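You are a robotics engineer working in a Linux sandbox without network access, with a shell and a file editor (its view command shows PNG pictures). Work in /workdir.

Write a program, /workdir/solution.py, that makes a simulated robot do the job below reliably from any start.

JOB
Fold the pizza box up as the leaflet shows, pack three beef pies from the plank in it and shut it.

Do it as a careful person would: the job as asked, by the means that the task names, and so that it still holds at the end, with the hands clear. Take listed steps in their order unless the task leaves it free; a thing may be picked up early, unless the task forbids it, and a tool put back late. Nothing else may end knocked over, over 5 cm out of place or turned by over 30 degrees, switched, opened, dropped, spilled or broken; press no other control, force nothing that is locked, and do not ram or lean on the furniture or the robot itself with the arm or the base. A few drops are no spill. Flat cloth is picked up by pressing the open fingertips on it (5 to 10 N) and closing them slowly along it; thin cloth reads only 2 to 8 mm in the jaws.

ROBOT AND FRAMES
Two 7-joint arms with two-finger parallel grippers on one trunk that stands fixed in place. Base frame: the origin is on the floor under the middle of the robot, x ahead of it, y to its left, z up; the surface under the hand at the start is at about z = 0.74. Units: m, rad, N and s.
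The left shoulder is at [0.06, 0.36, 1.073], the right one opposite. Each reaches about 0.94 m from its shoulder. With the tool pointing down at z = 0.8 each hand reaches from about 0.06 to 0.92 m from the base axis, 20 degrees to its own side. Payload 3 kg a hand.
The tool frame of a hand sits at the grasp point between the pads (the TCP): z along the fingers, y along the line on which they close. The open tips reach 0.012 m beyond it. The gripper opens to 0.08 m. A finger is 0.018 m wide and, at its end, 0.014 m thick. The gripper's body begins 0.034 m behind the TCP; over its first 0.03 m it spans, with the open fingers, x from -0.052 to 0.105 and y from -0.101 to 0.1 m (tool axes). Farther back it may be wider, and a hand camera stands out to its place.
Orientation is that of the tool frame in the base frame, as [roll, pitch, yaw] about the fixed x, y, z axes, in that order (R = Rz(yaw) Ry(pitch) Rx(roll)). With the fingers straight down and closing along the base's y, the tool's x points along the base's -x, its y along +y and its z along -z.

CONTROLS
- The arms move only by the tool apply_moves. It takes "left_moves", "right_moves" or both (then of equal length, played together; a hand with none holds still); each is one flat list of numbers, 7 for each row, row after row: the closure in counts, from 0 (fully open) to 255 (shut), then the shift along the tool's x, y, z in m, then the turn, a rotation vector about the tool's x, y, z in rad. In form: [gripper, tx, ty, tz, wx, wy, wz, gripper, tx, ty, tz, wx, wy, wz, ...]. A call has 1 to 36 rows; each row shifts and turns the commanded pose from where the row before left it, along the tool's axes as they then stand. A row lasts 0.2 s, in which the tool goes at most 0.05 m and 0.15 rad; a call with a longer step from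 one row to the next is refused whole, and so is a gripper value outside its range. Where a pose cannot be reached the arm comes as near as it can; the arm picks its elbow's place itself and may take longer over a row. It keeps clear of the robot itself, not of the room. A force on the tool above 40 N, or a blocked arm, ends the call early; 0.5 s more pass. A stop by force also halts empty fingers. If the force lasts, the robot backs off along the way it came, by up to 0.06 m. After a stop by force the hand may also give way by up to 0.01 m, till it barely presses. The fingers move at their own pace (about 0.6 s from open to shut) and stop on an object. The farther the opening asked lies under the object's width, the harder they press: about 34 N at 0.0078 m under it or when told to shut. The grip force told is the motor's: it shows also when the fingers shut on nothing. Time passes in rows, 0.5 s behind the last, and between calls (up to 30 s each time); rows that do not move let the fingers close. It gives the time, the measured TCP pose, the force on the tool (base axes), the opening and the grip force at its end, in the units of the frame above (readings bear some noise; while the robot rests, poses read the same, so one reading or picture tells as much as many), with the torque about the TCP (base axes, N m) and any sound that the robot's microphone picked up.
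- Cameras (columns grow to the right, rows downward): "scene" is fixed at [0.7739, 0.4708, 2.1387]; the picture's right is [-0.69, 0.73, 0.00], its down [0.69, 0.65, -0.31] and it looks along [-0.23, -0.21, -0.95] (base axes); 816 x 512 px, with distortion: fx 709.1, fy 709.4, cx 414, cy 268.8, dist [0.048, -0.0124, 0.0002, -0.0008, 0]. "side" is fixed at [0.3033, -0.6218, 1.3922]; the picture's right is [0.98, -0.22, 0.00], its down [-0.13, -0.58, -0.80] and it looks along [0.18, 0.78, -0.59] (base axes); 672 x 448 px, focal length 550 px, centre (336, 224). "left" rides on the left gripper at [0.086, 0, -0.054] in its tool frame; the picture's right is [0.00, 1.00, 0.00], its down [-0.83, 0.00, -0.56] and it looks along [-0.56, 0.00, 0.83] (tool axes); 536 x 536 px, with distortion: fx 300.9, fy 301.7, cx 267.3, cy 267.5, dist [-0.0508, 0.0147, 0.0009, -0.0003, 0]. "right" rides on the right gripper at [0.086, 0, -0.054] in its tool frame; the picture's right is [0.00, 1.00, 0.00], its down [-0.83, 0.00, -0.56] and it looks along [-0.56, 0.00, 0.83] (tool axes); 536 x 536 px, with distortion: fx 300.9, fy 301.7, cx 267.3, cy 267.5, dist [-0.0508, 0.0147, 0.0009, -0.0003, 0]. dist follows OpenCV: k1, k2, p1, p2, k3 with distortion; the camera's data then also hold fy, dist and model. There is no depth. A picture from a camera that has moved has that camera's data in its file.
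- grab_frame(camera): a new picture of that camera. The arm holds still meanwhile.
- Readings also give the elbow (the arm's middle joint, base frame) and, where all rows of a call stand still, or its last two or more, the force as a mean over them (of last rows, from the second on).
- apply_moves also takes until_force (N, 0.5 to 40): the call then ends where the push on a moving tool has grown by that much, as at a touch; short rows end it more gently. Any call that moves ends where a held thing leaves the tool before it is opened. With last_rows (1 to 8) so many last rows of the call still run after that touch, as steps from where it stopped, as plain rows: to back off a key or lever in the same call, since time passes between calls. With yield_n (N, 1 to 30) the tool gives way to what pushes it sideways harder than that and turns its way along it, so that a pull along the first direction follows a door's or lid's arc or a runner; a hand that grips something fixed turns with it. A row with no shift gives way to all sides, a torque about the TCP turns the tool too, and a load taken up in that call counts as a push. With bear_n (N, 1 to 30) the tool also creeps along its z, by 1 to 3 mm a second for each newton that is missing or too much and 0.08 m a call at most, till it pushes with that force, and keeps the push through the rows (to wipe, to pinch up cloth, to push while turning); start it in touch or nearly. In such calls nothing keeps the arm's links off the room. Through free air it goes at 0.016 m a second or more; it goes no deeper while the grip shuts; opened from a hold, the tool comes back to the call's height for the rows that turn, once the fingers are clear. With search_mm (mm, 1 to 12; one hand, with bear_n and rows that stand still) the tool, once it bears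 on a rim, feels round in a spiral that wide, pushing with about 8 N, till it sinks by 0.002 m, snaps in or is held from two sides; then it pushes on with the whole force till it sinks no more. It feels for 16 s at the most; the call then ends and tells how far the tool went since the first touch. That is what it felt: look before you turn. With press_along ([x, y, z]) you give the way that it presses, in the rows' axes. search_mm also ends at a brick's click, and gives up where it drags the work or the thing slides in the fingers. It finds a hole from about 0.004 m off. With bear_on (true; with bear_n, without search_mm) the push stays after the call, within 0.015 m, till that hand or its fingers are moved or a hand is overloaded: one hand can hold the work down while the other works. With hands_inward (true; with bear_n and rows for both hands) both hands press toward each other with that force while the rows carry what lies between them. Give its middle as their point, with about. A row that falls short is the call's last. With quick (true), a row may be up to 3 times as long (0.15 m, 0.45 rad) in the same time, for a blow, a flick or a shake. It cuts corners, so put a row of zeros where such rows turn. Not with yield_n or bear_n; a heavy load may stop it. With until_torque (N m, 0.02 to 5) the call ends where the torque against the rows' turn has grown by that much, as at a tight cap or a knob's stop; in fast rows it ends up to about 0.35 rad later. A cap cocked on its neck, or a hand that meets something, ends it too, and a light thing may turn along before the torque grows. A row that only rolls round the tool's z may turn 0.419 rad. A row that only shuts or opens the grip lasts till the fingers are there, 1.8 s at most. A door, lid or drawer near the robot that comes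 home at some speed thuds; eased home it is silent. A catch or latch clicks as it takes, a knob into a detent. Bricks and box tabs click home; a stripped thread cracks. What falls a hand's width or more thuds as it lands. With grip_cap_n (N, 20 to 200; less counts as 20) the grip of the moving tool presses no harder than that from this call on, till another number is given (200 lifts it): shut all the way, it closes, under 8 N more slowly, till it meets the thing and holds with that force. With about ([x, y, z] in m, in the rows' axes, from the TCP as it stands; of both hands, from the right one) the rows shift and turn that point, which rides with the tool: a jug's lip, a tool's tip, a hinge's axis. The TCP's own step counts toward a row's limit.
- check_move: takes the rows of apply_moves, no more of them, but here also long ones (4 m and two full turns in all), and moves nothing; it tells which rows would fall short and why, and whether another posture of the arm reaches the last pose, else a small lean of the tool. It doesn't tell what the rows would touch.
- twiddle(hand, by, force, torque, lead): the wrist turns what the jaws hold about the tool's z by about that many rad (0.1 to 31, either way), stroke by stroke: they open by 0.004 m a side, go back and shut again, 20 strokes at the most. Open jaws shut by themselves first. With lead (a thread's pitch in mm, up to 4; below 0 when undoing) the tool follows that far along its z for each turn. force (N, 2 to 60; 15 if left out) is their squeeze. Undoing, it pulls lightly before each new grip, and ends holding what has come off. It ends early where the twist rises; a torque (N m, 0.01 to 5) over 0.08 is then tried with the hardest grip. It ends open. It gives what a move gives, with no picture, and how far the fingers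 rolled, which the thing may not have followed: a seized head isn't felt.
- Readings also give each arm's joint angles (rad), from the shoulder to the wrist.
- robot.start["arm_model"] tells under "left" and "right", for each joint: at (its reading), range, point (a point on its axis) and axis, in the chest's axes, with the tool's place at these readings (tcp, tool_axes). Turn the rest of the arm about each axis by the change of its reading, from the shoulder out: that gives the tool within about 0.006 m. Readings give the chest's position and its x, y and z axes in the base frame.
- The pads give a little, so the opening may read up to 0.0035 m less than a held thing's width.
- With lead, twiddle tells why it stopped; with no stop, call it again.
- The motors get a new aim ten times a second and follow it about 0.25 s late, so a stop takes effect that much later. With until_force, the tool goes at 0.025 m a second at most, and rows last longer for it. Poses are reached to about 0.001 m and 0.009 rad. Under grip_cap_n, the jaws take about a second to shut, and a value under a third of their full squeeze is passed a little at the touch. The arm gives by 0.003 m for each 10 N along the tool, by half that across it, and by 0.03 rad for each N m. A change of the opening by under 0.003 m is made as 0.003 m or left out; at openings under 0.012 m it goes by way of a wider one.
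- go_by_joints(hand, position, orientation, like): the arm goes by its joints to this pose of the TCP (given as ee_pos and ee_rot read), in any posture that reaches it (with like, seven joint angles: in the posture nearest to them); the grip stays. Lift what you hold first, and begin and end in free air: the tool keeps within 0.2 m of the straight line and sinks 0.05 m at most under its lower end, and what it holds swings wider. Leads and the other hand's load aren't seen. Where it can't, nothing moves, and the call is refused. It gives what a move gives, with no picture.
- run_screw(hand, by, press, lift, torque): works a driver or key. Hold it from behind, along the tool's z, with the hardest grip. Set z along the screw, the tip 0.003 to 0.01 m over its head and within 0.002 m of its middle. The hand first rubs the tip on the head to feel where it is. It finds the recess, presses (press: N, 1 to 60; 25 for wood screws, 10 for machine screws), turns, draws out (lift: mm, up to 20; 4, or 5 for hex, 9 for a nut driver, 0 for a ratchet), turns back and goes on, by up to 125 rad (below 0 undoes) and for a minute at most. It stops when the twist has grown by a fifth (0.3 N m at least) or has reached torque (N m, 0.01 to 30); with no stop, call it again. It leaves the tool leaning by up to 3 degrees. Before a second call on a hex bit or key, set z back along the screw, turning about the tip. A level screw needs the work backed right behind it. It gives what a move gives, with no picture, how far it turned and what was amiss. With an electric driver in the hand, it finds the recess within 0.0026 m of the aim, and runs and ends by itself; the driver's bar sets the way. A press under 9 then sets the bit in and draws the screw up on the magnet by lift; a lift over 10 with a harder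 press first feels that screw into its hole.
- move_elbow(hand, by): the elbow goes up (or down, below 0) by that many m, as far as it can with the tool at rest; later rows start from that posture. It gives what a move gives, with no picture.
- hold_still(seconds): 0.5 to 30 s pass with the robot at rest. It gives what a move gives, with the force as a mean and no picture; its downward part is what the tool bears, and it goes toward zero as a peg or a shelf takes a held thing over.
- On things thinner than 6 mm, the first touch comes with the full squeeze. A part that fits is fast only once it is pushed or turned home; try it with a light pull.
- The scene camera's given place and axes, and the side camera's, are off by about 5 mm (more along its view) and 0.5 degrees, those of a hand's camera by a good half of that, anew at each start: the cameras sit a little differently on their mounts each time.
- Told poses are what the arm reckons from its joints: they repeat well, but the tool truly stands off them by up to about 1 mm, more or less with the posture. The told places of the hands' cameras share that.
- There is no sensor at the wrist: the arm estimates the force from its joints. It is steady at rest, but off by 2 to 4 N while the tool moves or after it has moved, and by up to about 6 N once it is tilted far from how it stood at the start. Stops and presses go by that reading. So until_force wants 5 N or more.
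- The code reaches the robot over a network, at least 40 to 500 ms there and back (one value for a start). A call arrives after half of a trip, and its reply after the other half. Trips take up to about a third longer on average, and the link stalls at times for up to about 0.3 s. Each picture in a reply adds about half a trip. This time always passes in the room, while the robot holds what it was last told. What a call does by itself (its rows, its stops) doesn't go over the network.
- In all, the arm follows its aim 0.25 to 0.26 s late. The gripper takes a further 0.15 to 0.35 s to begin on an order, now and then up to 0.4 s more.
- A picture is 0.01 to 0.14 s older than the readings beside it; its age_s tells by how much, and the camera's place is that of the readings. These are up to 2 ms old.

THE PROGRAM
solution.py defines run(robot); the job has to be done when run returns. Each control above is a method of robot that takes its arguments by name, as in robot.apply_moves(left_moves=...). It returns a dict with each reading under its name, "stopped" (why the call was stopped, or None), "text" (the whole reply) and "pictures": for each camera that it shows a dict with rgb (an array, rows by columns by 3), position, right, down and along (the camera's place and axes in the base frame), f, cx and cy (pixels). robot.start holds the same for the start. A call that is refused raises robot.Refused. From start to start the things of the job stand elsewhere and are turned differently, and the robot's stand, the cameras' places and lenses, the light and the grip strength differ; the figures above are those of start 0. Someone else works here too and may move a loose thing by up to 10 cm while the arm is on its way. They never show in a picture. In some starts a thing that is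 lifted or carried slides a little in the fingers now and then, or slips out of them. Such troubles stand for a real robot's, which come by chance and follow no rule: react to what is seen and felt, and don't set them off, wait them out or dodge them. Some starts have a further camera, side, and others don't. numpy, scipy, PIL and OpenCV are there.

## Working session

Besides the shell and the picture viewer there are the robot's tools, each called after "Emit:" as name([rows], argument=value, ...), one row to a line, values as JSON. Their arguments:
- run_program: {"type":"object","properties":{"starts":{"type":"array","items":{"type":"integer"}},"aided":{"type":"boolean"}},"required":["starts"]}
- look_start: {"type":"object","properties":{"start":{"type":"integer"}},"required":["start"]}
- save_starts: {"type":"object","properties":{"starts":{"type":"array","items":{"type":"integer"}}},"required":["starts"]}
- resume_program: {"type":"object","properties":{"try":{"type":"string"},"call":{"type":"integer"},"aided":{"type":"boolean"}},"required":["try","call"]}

Start 0 reads:
time: 0.0
left_ee_pos: [0.3775, 0.5736, 1.0201]
left_ee_rot: [-3.14, 0.0, -3.141]
left_contact_force: [0.0, 0.0, 0.0]
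left_ft_torque: [0.0, 0.0, 0.0]
left_grip_width: 0.0799
left_gripper_force: 0.1
left_joint angles: [-0.588, -0.443, -0.003, 2.663, -0.002, 0.922, -0.59]
left_elbow: [0.009, 0.3269, 1.3939]
right_ee_pos: [0.5247, 0.0866, 0.9803]
right_ee_rot: [-3.139, 0.0, -3.14]
right_contact_force: [0.0, 0.0, 0.0]
right_ft_torque: [0.0, 0.0, 0.0]
right_grip_width: 0.0799
right_gripper_force: 0.1
right_joint angles: [0.717, 0.379, 0.054, 1.792, -0.024, 0.972, 0.78]
right_elbow: [0.2028, -0.2299, 1.336]
chest position: [0.0, -0.0001, 1.073]
chest axes: [[1.0, 0.0, 0.0], [0.0, 1.0, 0.0], [0.0, 0.0, 1.0]]
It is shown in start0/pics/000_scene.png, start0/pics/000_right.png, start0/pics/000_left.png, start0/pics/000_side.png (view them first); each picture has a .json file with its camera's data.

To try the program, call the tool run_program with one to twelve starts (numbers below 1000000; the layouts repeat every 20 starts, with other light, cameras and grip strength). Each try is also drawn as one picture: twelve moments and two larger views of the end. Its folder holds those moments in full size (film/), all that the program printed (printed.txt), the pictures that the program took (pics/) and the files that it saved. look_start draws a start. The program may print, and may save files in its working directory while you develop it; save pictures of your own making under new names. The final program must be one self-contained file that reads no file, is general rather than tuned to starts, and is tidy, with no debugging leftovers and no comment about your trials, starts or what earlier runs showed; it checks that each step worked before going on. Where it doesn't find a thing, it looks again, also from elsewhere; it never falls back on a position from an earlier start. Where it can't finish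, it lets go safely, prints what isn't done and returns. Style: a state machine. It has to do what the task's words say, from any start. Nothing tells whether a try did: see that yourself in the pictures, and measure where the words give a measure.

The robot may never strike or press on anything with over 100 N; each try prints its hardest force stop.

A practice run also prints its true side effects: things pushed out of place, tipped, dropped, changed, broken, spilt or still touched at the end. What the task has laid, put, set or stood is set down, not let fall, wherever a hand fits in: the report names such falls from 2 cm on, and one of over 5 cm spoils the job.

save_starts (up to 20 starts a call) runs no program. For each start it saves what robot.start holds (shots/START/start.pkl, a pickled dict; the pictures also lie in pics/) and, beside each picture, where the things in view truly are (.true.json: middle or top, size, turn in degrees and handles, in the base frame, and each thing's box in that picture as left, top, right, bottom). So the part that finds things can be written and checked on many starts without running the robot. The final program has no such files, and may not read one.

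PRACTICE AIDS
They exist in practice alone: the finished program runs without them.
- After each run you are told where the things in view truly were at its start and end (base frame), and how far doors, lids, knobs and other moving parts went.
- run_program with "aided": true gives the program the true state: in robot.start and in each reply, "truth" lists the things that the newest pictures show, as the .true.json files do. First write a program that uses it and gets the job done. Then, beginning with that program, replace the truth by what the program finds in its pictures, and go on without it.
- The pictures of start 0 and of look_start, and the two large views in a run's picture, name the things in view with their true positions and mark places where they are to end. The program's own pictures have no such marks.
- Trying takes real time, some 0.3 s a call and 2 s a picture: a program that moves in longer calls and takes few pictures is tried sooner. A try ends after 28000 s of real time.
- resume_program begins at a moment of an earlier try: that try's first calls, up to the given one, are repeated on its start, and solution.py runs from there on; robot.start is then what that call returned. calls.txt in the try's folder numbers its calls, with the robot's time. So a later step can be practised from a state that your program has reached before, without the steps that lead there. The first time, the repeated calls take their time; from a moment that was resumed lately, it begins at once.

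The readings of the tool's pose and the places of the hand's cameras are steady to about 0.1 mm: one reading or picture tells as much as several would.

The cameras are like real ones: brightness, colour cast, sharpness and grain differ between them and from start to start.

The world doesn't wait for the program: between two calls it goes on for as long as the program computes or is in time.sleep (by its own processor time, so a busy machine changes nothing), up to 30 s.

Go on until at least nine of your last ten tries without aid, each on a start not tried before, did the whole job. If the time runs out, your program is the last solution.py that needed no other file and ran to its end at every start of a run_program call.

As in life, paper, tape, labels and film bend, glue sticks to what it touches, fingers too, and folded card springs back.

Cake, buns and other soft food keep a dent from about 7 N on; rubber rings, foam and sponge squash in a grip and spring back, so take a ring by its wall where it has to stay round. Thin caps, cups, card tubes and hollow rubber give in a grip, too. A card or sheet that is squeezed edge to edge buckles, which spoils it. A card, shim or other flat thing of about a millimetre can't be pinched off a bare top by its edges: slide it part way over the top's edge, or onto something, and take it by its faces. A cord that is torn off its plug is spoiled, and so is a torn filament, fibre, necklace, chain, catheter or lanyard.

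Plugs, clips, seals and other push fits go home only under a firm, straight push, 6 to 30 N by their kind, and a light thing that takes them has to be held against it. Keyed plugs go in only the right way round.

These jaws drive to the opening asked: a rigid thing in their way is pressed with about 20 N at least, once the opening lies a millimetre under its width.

```bash
cd /workdir; ls -laR . | head -60; cat start0/pics/*.json; nproc; free -g; python3 --version
```

```text
.:
total 16
drwxr-xr-x  4 agent agent 4096 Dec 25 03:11 .
drwxr-xr-x 22 root  root  4096 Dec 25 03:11 ..
drwxr-xr-x  2 agent agent 4096 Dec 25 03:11 pics
drwxr-xr-x  3 agent agent 4096 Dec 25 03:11 start0

./pics:
total 8
drwxr-xr-x 2 agent agent 4096 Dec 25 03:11 .
drwxr-xr-x 4 agent agent 4096 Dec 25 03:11 ..

./start0:
total 12
drwxr-xr-x 3 agent agent 4096 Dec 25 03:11 .
drwxr-xr-x 4 agent agent 4096 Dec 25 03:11 ..
drwxr-xr-x 2 agent agent 4096 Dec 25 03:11 pics

./start0/pics:
total 1696
drwxr-xr-x 2 agent agent   4096 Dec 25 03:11 .
drwxr-xr-x 3 agent agent   4096 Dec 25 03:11 ..
-rw-r--r-- 1 agent agent    273 Jan  1  1970 000_left.json
-rw-r--r-- 1 agent agent 357676 Jan  1  1970 000_left.png
-rw-r--r-- 1 agent agent    275 Jan  1  1970 000_right.json
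-rw-r--r-- 1 agent agent 446597 Jan  1  1970 000_right.png
-rw-r--r-- 1 agent agent    275 Jan  1  1970 000_scene.json
-rw-r--r-- 1 agent agent 490940 Jan  1  1970 000_scene.png
-rw-r--r-- 1 agent agent    198 Jan  1  1970 000_side.json
-rw-r--r-- 1 agent agent 408744 Jan  1  1970 000_side.png
{"position": [0.291, 0.5746, 1.0739], "right": [0.0011, 1.0, -0.0006], "down": [0.827, -0.0006, 0.5623], "along": [0.5623, -0.0011, -0.827], "f": 300.9, "cx": 267.3, "cy": 267.5, "fy": 301.7, "dist": [-0.0508, 0.0147, 0.0009, -0.0003, 0], "model": "radial", "age_s": 0.045}{"position": [0.4385, 0.0852, 1.0332], "right": [0.0006, 1.0, -0.0005], "down": [0.8269, -0.0003, 0.5624], "along": [0.5624, -0.0008, -0.8269], "f": 300.9, "cx": 267.3, "cy": 267.5, "fy": 301.7, "dist": [-0.0508, 0.0147, 0.0009, -0.0003, 0], "model": "radial", "age_s": 0.04}{"position": [0.7739, 0.4708, 2.1387], "right": [-0.6869, 0.7267, 0.0], "down": [0.691, 0.6531, -0.3098], "along": [-0.2252, -0.2128, -0.9508], "f": 709.1, "cx": 414.0, "cy": 268.8, "fy": 709.4, "dist": [0.048, -0.0124, 0.0002, -0.0008, 0], "model": "radial", "age_s": 0.094}{"position": [0.3033, -0.6218, 1.3922], "right": [0.9753, -0.2207, 0.0], "down": [-0.1311, -0.5796, -0.8043], "along": [0.1775, 0.7845, -0.5942], "f": 549.6, "cx": 336.0, "cy": 224.0, "age_s": 0.06}2
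               total        used        free      shared  buff/cache   available
Mem:               3           0           3           0           0           3
Swap:              0           0           0
Python 3.13.15
```

View /workdir/start0/pics/000_scene.png

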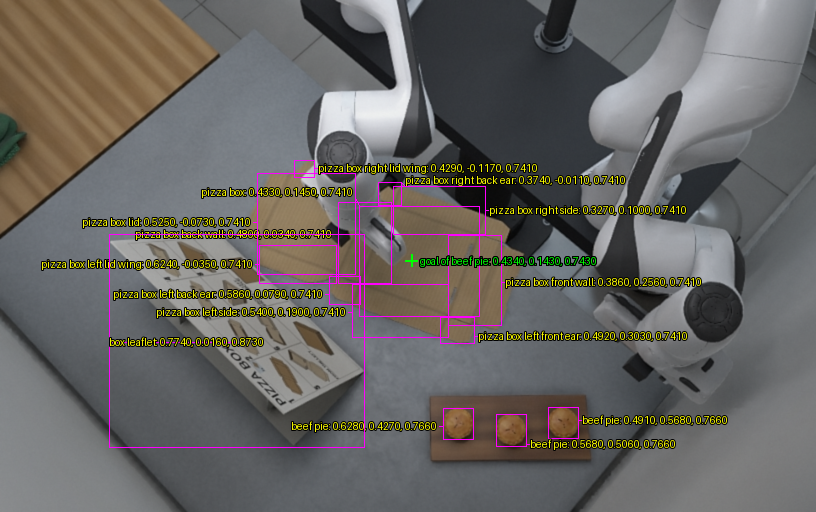

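View /workdir/start0/pics/000_right.png

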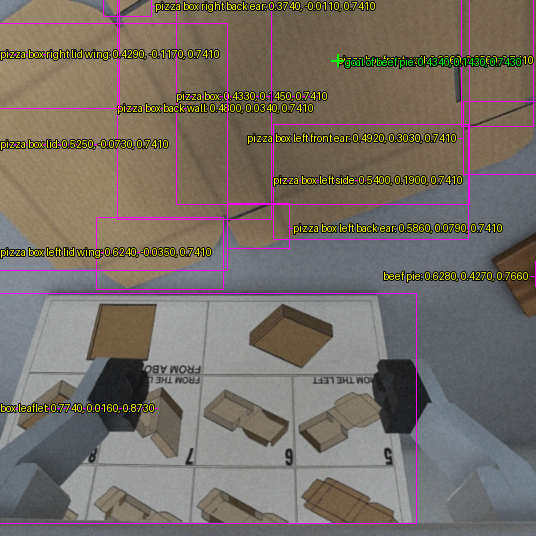

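View /workdir/start0/pics/000_left.png

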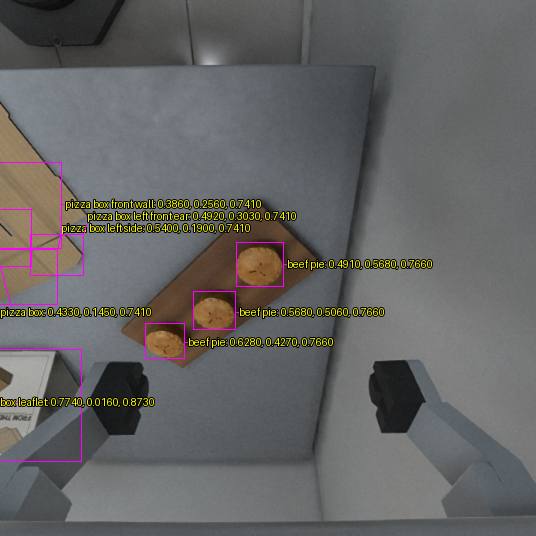

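View /workdir/start0/pics/000_side.png

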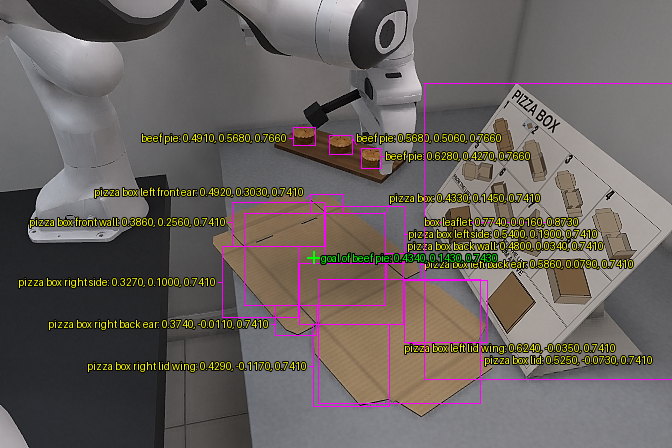

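Emit:
save_starts(starts=[0,1,2,3,4,5,6,7,8,9,10,11,12,13,14,15,16,17,18,19])

```text
shots/0: start.pkl, pics/000_scene.true.json, pics/000_right.true.json, pics/000_left.true.json, pics/000_side.true.json
shots/1: start.pkl, pics/000_scene.true.json, pics/000_right.true.json, pics/000_left.true.json, pics/000_side.true.json
shots/2: start.pkl, pics/000_scene.true.json, pics/000_right.true.json, pics/000_left.true.json, pics/000_side.true.json
shots/3: start.pkl, pics/000_scene.true.json, pics/000_right.true.json, pics/000_left.true.json, pics/000_side.true.json
shots/4: start.pkl, pics/000_scene.true.json, pics/000_right.true.json, pics/000_left.true.json, pics/000_side.true.json
shots/5: start.pkl, pics/000_scene.true.json, pics/000_right.true.json, pics/000_left.true.json, pics/000_side.true.json
shots/6: start.pkl, pics/000_scene.true.json, pics/000_right.true.json, pics/000_left.true.json, pics/000_side.true.json
shots/7: start.pkl, pics/000_scene.true.json, pics/000_right.true.json, pics/000_left.true.json, pics/000_side.true.json
shots/8: start.pkl, pics/000_scene.true.json, pics/000_right.true.json, pics/000_left.true.json, pics/000_side.true.json
shots/9: start.pkl, pics/000_scene.true.json, pics/000_right.true.json, pics/000_left.true.json, pics/000_side.true.json
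shots/10: start.pkl, pics/000_scene.true.json, pics/000_right.true.json, pics/000_left.true.json, pics/000_side.true.json
shots/11: start.pkl, pics/000_scene.true.json, pics/000_right.true.json, pics/000_left.true.json, pics/000_side.true.json
shots/12: start.pkl, pics/000_scene.true.json, pics/000_right.true.json, pics/000_left.true.json, pics/000_side.true.json
shots/13: start.pkl, pics/000_scene.true.json, pics/000_right.true.json, pics/000_left.true.json, pics/000_side.true.json
shots/14: start.pkl, pics/000_scene.true.json, pics/000_right.true.json, pics/000_left.true.json, pics/000_side.true.json
shots/15: start.pkl, pics/000_scene.true.json, pics/000_right.true.json, pics/000_left.true.json, pics/000_side.true.json
shots/16: start.pkl, pics/000_scene.true.json, pics/000_right.true.json, pics/000_left.true.json, pics/000_side.true.json
shots/17: start.pkl, pics/000_scene.true.json, pics/000_right.true.json, pics/000_left.true.json, pics/000_side.true.json
shots/18: start.pkl, pics/000_scene.true.json, pics/000_right.true.json, pics/000_left.true.json, pics/000_side.true.json
shots/19: start.pkl, pics/000_scene.true.json, pics/000_right.true.json, pics/000_left.true.json, pics/000_side.true.json
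```

```bash
cd /workdir; ls; ls shots shots/0 shots/0/pics; cat shots/0/pics/*scene.true.json; python3 -c "import cv2, scipy, numpy; print(cv2.__version__, scipy.__version__, numpy.__version__)"; pip list 2>/dev/null
```

```text
pics
shots
start0
shots:
0
1
10
11
12
13
14
15
16
17
18
19
2
3
4
5
6
7
8
9

shots/0:
pics
start.pkl

shots/0/pics:
000_left.json
000_left.png
000_left.true.json
000_right.json
000_right.png
000_right.true.json
000_scene.json
000_scene.png
000_scene.true.json
000_side.json
000_side.png
000_side.true.json
{"time_s": 0.0, "things": [{"name": "pizza box", "centre": [0.433, 0.145, 0.741], "size": [0.183, 0.193, 0.003], "yaw": -157.0, "tilt": 0, "foot_top_z": [0.74, 0.743], "box": [359, 206, 479, 316]}, {"name": "beef pie", "centre": [0.491, 0.568, 0.766], "size": [0.056, 0.056, 0.028], "yaw": 44.0, "tilt": 0, "foot_top_z": [0.752, 0.78], "box": [548, 407, 578, 438]}, {"name": "pizza box inside", "top": [0.434, 0.143, 0.743], "size": [0.156, 0.156], "yaw": -157.0}, {"name": "beef pie", "centre": [0.628, 0.427, 0.766], "size": [0.056, 0.056, 0.028], "yaw": 124.0, "tilt": 0, "foot_top_z": [0.752, 0.78], "box": [443, 408, 473, 439]}, {"name": "beef pie", "centre": [0.568, 0.506, 0.766], "size": [0.056, 0.056, 0.028], "yaw": 84.0, "tilt": 0, "foot_top_z": [0.752, 0.78], "box": [496, 414, 526, 446]}, {"name": "pizza box left back ear", "centre": [0.586, 0.079, 0.741], "handles": [[0.586, 0.056, 0.741]], "moves": "turns", "axis": [-0.92, -0.39, 0.0], "pivot": [0.577, 0.104, 0.741], "now": 0.0, "shut_open": [90.0, 0.0], "box": [329, 276, 360, 304]}, {"name": "pizza box back wall", "centre": [0.48, 0.034, 0.741], "moves": "turns", "axis": [-0.92, -0.39, 0.0], "pivot": [0.471, 0.056, 0.741], "now": -0.0, "shut_open": [90.0, 0.0], "box": [338, 202, 391, 283]},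 {"name": "pizza box left side", "centre": [0.54, 0.19, 0.741], "moves": "turns", "axis": [0.39, -0.92, 0.0], "pivot": [0.518, 0.181, 0.741], "now": 0.0, "shut_open": [90.0, 0.0], "box": [352, 284, 448, 337]}, {"name": "pizza box left lid wing", "centre": [0.624, -0.035, 0.741], "handles": [[0.64, -0.039, 0.741]], "moves": "turns", "axis": [0.39, -0.92, 0.0], "pivot": [0.605, -0.039, 0.741], "now": 0.0, "shut_open": [90.0, 0.0], "box": [259, 245, 336, 283]}, {"name": "pizza box lid", "centre": [0.525, -0.073, 0.741], "moves": "turns", "axis": [-0.92, -0.39, 0.0], "pivot": [0.49, 0.012, 0.741], "now": 0.0, "shut_open": [90.0, 0.0], "box": [257, 173, 355, 274]}, {"name": "box leaflet", "centre": [0.774, 0.016, 0.873], "size": [0.42, 0.193, 0.265], "yaw": -90.0, "tilt": 0, "foot_top_z": [0.74, 1.005], "box": [109, 234, 364, 447]}, {"name": "pizza box right back ear", "centre": [0.374, -0.011, 0.741], "handles": [[0.386, -0.028, 0.741]], "moves": "turns", "axis": [-0.92, -0.39, 0.0], "pivot": [0.363, 0.014, 0.741], "now": 0.0, "shut_open": [90.0, 0.0], "box": [378, 182, 401, 205]}, {"name": "pizza box right side", "centre": [0.327, 0.1, 0.741], "moves": "turns", "axis": [-0.39, 0.92, 0.0], "pivot": [0.349, 0.109, 0.741], "now": 0.0, "shut_open": [90.0, 0.0], "box": [393, 186, 485, 234]}, {"name": "pizza box left front ear", "centre": [0.492, 0.303, 0.741], "handles": [[0.474, 0.32, 0.741]], "moves": "turns", "axis": [0.92, 0.39, 0.0], "pivot": [0.504, 0.276, 0.741], "now": -0.0, "shut_open": [90.0, 0.0], "box": [440, 317, 474, 343]}, {"name": "pizza box front wall", "centre": [0.386, 0.256, 0.741], "moves": "turns", "axis": [0.92, 0.39, 0.0], "pivot": [0.396, 0.234, 0.741], "now": -0.0, "shut_open": [90.0, 0.0], "box": [448, 235, 501, 325]}, {"name": "pizza box right lid wing",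 "centre": [0.429, -0.117, 0.741], "handles": [[0.421, -0.132, 0.741]], "moves": "turns", "axis": [-0.39, 0.92, 0.0], "pivot": [0.445, -0.107, 0.741], "now": 0.0, "shut_open": [90.0, 0.0], "box": [294, 160, 314, 177]}]}4.12.0 1.16.1 2.3.5
```

```bash
cd /workdir; cat > summ.py <<'E'
import json,glob,pickle
for s in range(20):
    T={}
    pies=[]
    for f in glob.glob(f'shots/{s}/pics/*.true.json'):
        for t in json.load(open(f))['things']:
            if t['name']=='beef pie':
                if t['centre'] not in [p['centre'] for p in pies]: pies.append(t)
            else: T[t['name']]=t
    st=pickle.load(open(f'shots/{s}/start.pkl','rb'))
    b=T['pizza box'];l=T['box leaflet']
    print(s,'box',b['centre'],b['size'],b['yaw'],'ins',T['pizza box inside']['size'],'leaf',l['centre'],l['size'],l['yaw'])
    print('    pies',[(p['centre'],p['size'][0],p['size'][2]) for p in pies], [k for k in T if not k.startswith('pizza') and k!='box leaflet'])
    print('    L',st['left_ee_pos'],'R',st['right_ee_pos'],list(st['pictures']), st['chest position'])
print(st.keys()); print(st['text']); print(st['arm_model'])
E
python3 summ.py
python3 - <<'E'
from PIL import Image
for k in range(2):
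    W=Image.new('RGB',(816*2,512*5))
    for i in range(10):
        W.paste(Image.open(f'/workdir/shots/{k*10+i}/pics/000_scene.png'),((i%2)*816,(i//2)*512))
    W.save(f'/workdir/pics/all{k}.png')
E
```

```text
0 box [0.433, 0.145, 0.741] [0.183, 0.193, 0.003] -157.0 ins [0.156, 0.156] leaf [0.774, 0.016, 0.873] [0.42, 0.193, 0.265] -90.0
    pies [([0.491, 0.568, 0.766], 0.056, 0.028), ([0.628, 0.427, 0.766], 0.056, 0.028), ([0.568, 0.506, 0.766], 0.056, 0.028)] []
    L [0.3775, 0.5736, 1.0201] R [0.5247, 0.0866, 0.9803] ['scene', 'right', 'left', 'side'] [0.0, -0.0001, 1.073]Traceback (most recent call last):
  File "/workdir/summ.py", line 11, in <module>
    b=T['pizza box'];l=T['box leaflet']
                       ~^^^^^^^^^^^^^^^
KeyError: 'box leaflet'
```

```bash
cd /workdir; sed -i "s/l=T\['box leaflet'\]/l=T.get('box leaflet',dict(centre=0,size=0,yaw=0))/" summ.py; python3 summ.py
```

```text
0 box [0.433, 0.145, 0.741] [0.183, 0.193, 0.003] -157.0 ins [0.156, 0.156] leaf [0.774, 0.016, 0.873] [0.42, 0.193, 0.265] -90.0
    pies [([0.491, 0.568, 0.766], 0.056, 0.028), ([0.628, 0.427, 0.766], 0.056, 0.028), ([0.568, 0.506, 0.766], 0.056, 0.028)] []
    L [0.3775, 0.5736, 1.0201] R [0.5247, 0.0866, 0.9803] ['scene', 'right', 'left', 'side'] [0.0, -0.0001, 1.073]
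1 box [0.531, 0.166, 0.741] [0.183, 0.193, 0.003] -172.0 ins [0.156, 0.156] leaf 0 0 0
    pies [([0.501, 0.479, 0.766], 0.056, 0.028), ([0.689, 0.423, 0.766], 0.056, 0.028), ([0.598, 0.463, 0.766], 0.056, 0.028)] []
    L [0.3579, 0.539, 1.0388] R [0.5523, 0.0899, 0.9765] ['scene', 'right', 'left', 'side'] [0.0002, -0.0, 1.073]
2 box [0.652, 0.174, 0.741] [0.183, 0.193, 0.003] 174.0 ins [0.156, 0.156] leaf 0 0 0
    pies [([0.641, 0.607, 0.766], 0.056, 0.028), ([0.544, 0.626, 0.766], 0.056, 0.028), ([0.446, 0.621, 0.766], 0.056, 0.028)] ['plank']
    L [0.3661, 0.5633, 1.0596] R [0.5635, 0.0256, 1.0778] ['scene', 'right', 'left', 'side'] [0.0, -0.0, 1.073]
3 box [0.437, 0.067, 0.741] [0.183, 0.193, 0.003] -173.0 ins [0.156, 0.156] leaf 0 0 0
    pies [([0.401, 0.397, 0.766], 0.056, 0.028), ([0.492, 0.359, 0.766], 0.056, 0.028), ([0.589, 0.344, 0.766], 0.056, 0.028)] ['plank']
    L [0.4367, 0.4919, 0.9922] R [0.4817, 0.0619, 1.0148] ['scene', 'right', 'left', 'side'] [0.0001, -0.0, 1.0727]
4 box [0.448, 0.072, 0.741] [0.183, 0.193, 0.003] 180.0 ins [0.156, 0.156] leaf [0.73, -0.061, 0.873] [0.42, 0.193, 0.265] -86.0
    pies [([0.466, 0.363, 0.766], 0.056, 0.028), ([0.656, 0.318, 0.766], 0.056, 0.028), ([0.558, 0.329, 0.766], 0.056, 0.028)] ['plank']
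    L [0.3984, 0.4268, 1.0586] R [0.601, 0.0001, 0.9946] ['scene', 'right', 'left', 'side'] [0.0, 0.0, 1.073]
5 box [0.467, 0.004, 0.741] [0.183, 0.193, 0.003] 159.0 ins [0.156, 0.156] leaf [0.855, -0.004, 0.873] [0.42, 0.193, 0.265] -74.0
    pies [([0.364, 0.327, 0.766], 0.056, 0.028), ([0.462, 0.342, 0.766], 0.056, 0.028), ([0.56, 0.333, 0.766], 0.056, 0.028)] ['plank']
    L [0.4257, 0.407, 1.044] R [0.5934, 0.0216, 0.9961] ['scene', 'right', 'left', 'side'] [0.0, 0.0001, 1.0729]
6 box [0.437, 0.114, 0.741] [0.183, 0.193, 0.003] 174.0 ins [0.156, 0.156] leaf 0 0 0
    pies [([0.481, 0.493, 0.766], 0.056, 0.028), ([0.572, 0.532, 0.766], 0.056, 0.028), ([0.384, 0.477, 0.766], 0.056, 0.028)] ['plank']
    L [0.4003, 0.5392, 1.0314] R [0.4816, 0.0618, 1.0433] ['scene', 'right', 'left', 'side'] [0.0002, 0.0001, 1.073]
7 box [0.418, -0.062, 0.741] [0.183, 0.193, 0.003] -167.0 ins [0.156, 0.156] leaf [0.789, -0.04, 0.873] [0.42, 0.193, 0.265] -93.0
    pies [([0.47, 0.28, 0.766], 0.056, 0.028), ([0.524, 0.468, 0.766], 0.056, 0.028), ([0.508, 0.37, 0.766], 0.056, 0.028)] ['plank']
    L [0.45, 0.436, 1.0086] R [0.6128, -0.0417, 0.9805] ['scene', 'right', 'left', 'side'] [0.0, -0.0001, 1.0731]
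8 box [0.439, 0.03, 0.741] [0.183, 0.193, 0.003] -164.0 ins [0.156, 0.156] leaf 0 0 0
    pies [([0.529, 0.37, 0.766], 0.056, 0.028), ([0.566, 0.279, 0.766], 0.056, 0.028), ([0.472, 0.45, 0.766], 0.056, 0.028)] ['plank']
    L [0.408, 0.3834, 0.9753] R [0.4823, -0.05, 1.0195] ['scene', 'right', 'left', 'side'] [0.0001, -0.0001, 1.0729]
9 box [0.415, -0.004, 0.741] [0.183, 0.193, 0.003] -172.0 ins [0.156, 0.156] leaf 0 0 0
    pies [([0.537, 0.335, 0.766], 0.056, 0.028), ([0.635, 0.337, 0.766], 0.056, 0.028), ([0.441, 0.31, 0.766], 0.056, 0.028)] ['plank']
    L [0.3807, 0.3741, 1.0164] R [0.4798, -0.0716, 1.0041] ['scene', 'right', 'left', 'side'] [-0.0002, 0.0001, 1.0731]
10 box [0.606, 0.196, 0.741] [0.183, 0.193, 0.003] 171.0 ins [0.156, 0.156] leaf 0 0 0
    pies [([0.68, 0.505, 0.766], 0.056, 0.028), ([0.581, 0.499, 0.766], 0.056, 0.028), ([0.484, 0.517, 0.766], 0.056, 0.028)] ['plank']
    L [0.4013, 0.5308, 1.0726] R [0.4815, 0.063, 1.0304] ['scene', 'right', 'left', 'side'] [0.0001, 0.0001, 1.073]
11 box [0.67, 0.062, 0.741] [0.183, 0.193, 0.003] 142.0 ins [0.156, 0.156] leaf 0 0 0
    pies [([0.676, 0.449, 0.766], 0.056, 0.028), ([0.578, 0.461, 0.766], 0.056, 0.028), ([0.774, 0.46, 0.766], 0.056, 0.028)] []
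    L [0.47, 0.3853, 1.0462] R [0.6045, -0.0064, 0.9768] ['scene', 'right', 'left', 'side'] [-0.0001, -0.0001, 1.0728]
12 box [0.437, 0.041, 0.741] [0.183, 0.193, 0.003] 169.0 ins [0.156, 0.156] leaf [0.767, 0.022, 0.873] [0.42, 0.193, 0.265] -92.0
    pies [([0.448, 0.416, 0.766], 0.056, 0.028), ([0.361, 0.462, 0.766], 0.056, 0.028), ([0.544, 0.393, 0.766], 0.056, 0.028)] ['plank']
    L [0.4049, 0.5004, 1.0266] R [0.4785, 0.0798, 1.0715] ['scene', 'right', 'left', 'side'] [0.0, -0.0001, 1.0729]
13 box [0.462, -0.012, 0.741] [0.183, 0.193, 0.003] -177.0 ins [0.156, 0.156] leaf 0 0 0
    pies [([0.536, 0.318, 0.766], 0.056, 0.028), ([0.344, 0.354, 0.766], 0.056, 0.028), ([0.438, 0.324, 0.766], 0.056, 0.028)] ['plank']
    L [0.4288, 0.4338, 1.0178] R [0.4088, -0.0389, 1.0469] ['scene', 'right', 'left', 'side'] [-0.0001, 0.0001, 1.073]
14 box [0.496, 0.024, 0.741] [0.183, 0.193, 0.003] 152.0 ins [0.156, 0.156] leaf [0.798, -0.007, 0.873] [0.42, 0.193, 0.265] -94.0
    pies [([0.583, 0.506, 0.766], 0.056, 0.028), ([0.506, 0.325, 0.766], 0.056, 0.028), ([0.533, 0.42, 0.766], 0.056, 0.028)] ['plank']
    L [0.4095, 0.4918, 1.0618] R [0.613, -0.0188, 0.9913] ['scene', 'right', 'left', 'side'] [0.0001, -0.0, 1.0728]
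15 box [0.387, 0.09, 0.741] [0.183, 0.193, 0.003] -175.0 ins [0.156, 0.156] leaf [0.692, -0.086, 0.873] [0.42, 0.193, 0.265] -95.0
    pies [([0.513, 0.53, 0.766], 0.056, 0.028), ([0.378, 0.388, 0.766], 0.056, 0.028), ([0.436, 0.467, 0.766], 0.056, 0.028)] ['plank']
    L [0.459, 0.4863, 0.9762] R [0.4763, 0.0917, 1.0165] ['scene', 'right', 'left', 'side'] [-0.0, 0.0001, 1.0733]
16 box [0.423, 0.032, 0.741] [0.183, 0.193, 0.003] -173.0 ins [0.156, 0.156] leaf 0 0 0
    pies [([0.445, 0.422, 0.766], 0.056, 0.028), ([0.421, 0.518, 0.766], 0.056, 0.028), ([0.445, 0.323, 0.766], 0.056, 0.028)] ['plank']
    L [0.4196, 0.523, 1.0562] R [0.4832, 0.0368, 1.0094] ['scene', 'right', 'left', 'side'] [0.0, 0.0, 1.073]
17 box [0.484, 0.005, 0.741] [0.183, 0.193, 0.003] -178.0 ins [0.156, 0.156] leaf [0.746, -0.045, 0.873] [0.42, 0.193, 0.265] -82.0
    pies [([0.546, 0.281, 0.766], 0.056, 0.028), ([0.452, 0.311, 0.766], 0.056, 0.028), ([0.354, 0.317, 0.766], 0.056, 0.028)] ['plank']
    L [0.413, 0.3195, 1.0543] R [0.5571, -0.0383, 0.9831] ['scene', 'right', 'left', 'side'] [-0.0, -0.0, 1.073]
18 box [0.498, 0.061, 0.741] [0.183, 0.193, 0.003] 155.0 ins [0.156, 0.156] leaf 0 0 0
    pies [([0.461, 0.475, 0.766], 0.056, 0.028), ([0.652, 0.43, 0.766], 0.056, 0.028), ([0.559, 0.464, 0.766], 0.056, 0.028)] ['plank']
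    L [0.3536, 0.5055, 1.0756] R [0.4089, 0.0407, 1.0537] ['scene', 'right', 'left', 'side'] [-0.0001, -0.0, 1.073]
19 box [0.415, -0.019, 0.741] [0.183, 0.193, 0.003] 177.0 ins [0.156, 0.156] leaf [0.851, 0.019, 0.873] [0.42, 0.193, 0.265] -87.0
    pies [([0.425, 0.348, 0.766], 0.056, 0.028), ([0.6, 0.26, 0.766], 0.056, 0.028), ([0.507, 0.293, 0.766], 0.056, 0.028)] ['plank']
    L [0.4487, 0.3841, 1.0234] R [0.6844, -0.0407, 1.0306] ['scene', 'right', 'left', 'side'] [0.0, 0.0002, 1.073]
dict_keys(['stopped', 'text', 'time', 'left_ee_pos', 'left_ee_rot', 'left_contact_force', 'left_ft_torque', 'left_grip_width', 'left_gripper_force', 'left_joint angles', 'left_elbow', 'right_ee_pos', 'right_ee_rot', 'right_contact_force', 'right_ft_torque', 'right_grip_width', 'right_gripper_force', 'right_joint angles', 'right_elbow', 'chest position', 'chest axes', 'pictures', 'arm_model'])
time: 0.0
left_ee_pos: [0.4487, 0.3841, 1.0234]
left_ee_rot: [3.14, -0.001, 3.14]
left_contact_force: [0.0, 0.0, 0.0]
left_ft_torque: [0.0, 0.0, 0.0]
left_grip_width: 0.0801
left_gripper_force: 0.0
left_joint angles: [-0.091, -0.426, 0.028, 2.639, 0.014, 0.929, -0.073]
left_elbow: [0.0049, 0.3529, 1.3951]
right_ee_pos: [0.6844, -0.0407, 1.0306]
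right_ee_rot: [3.141, 0.0, 3.142]
right_contact_force: [0.0, 0.0, 0.0]
right_ft_torque: [0.0, 0.0, 0.0]
right_grip_width: 0.0801
right_gripper_force: 0.0
right_joint angles: [0.401, 0.515, 0.091, 1.449, -0.049, 1.18, 0.499]
right_elbow: [0.2661, -0.2639, 1.308]
chest position: [0.0, 0.0002, 1.073]
chest axes: [[1.0, 0.0, 0.0], [0.0, 1.0, 0.0], [0.0, 0.0, 1.0]]
{'left': {'at': [-0.09006, -0.42516, 0.0281, 2.63911, 0.01326, 0.92852, -0.07365], 'range': [[-2.86234, 2.86234], [-1.72788, 1.72788], [-2.86234, 2.86234], [0.10472, 3.03687], [-2.86234, 2.86234], [-0.57596, 3.12414], [-3.64774, 2.07694]], 'point': [[0.06, 0.36, 0.0], [0.06, 0.36, 0.0], [-0.0698, 0.3483, 0.2879], [0.0052, 0.3527, 0.3219], [0.3611, 0.3776, 0.1576], [0.3611, 0.3776, 0.1576], [0.4488, 0.384, 0.0505]], 'axis': [[0.0, 0.0, -1.0], [-0.0899, 0.996, 0.0], [0.4109, 0.0371, -0.9109], [-0.0643, 0.9979, 0.0116], [-0.7981, -0.0584, 0.5997], [-0.0722, 0.9974, 0.001], [0.0009, -0.0009, 1.0]], 'slides': [False, False, False, False, False, False, False], 'tcp': [0.4487, 0.3841, -0.0495], 'tool_axes': [[-1.0, 0.0013, 0.0009], [0.0013, 1.0, 0.0009], [-0.0009, 0.0009, -1.0]]}, 'right': {'at': [0.40177, 0.5147, 0.09058, 1.4488, -0.048, 1.18072, 0.49934], 'range': [[-2.86234, 2.86234], [-1.72788, 1.72788], [-2.86234, 2.86234], [0.10472, 3.03687], [-2.86234, 2.86234], [-0.57596, 3.12414], [-3.64774, 2.07694]], 'point': [[0.06, -0.36, 0.0], [0.06, -0.36, 0.0], [0.2032, -0.2992, 0.2751], [0.2661, -0.2643, 0.2346], [0.6073, -0.0829, 0.1646], [0.6073, -0.0829, 0.1646], [0.6846, -0.0408, 0.0576]], 'axis': [[0.0, 0.0, 1.0], [-0.391, 0.9204, 0.0], [0.4531, 0.1925, 0.8704], [-0.4618, 0.8858, 0.0445], [0.812, 0.4425, -0.3807], [-0.4785, 0.8781, 0.0001], [-0.0004, -0.0002, -1.0]], 'slides': [False, False, False, False, False, False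, False], 'tcp': [0.6845, -0.0408, -0.0424], 'tool_axes': [[-1.0, 0.0004, 0.0004], [0.0004, 1.0, -0.0002], [-0.0004, -0.0002, -1.0]]}}
```

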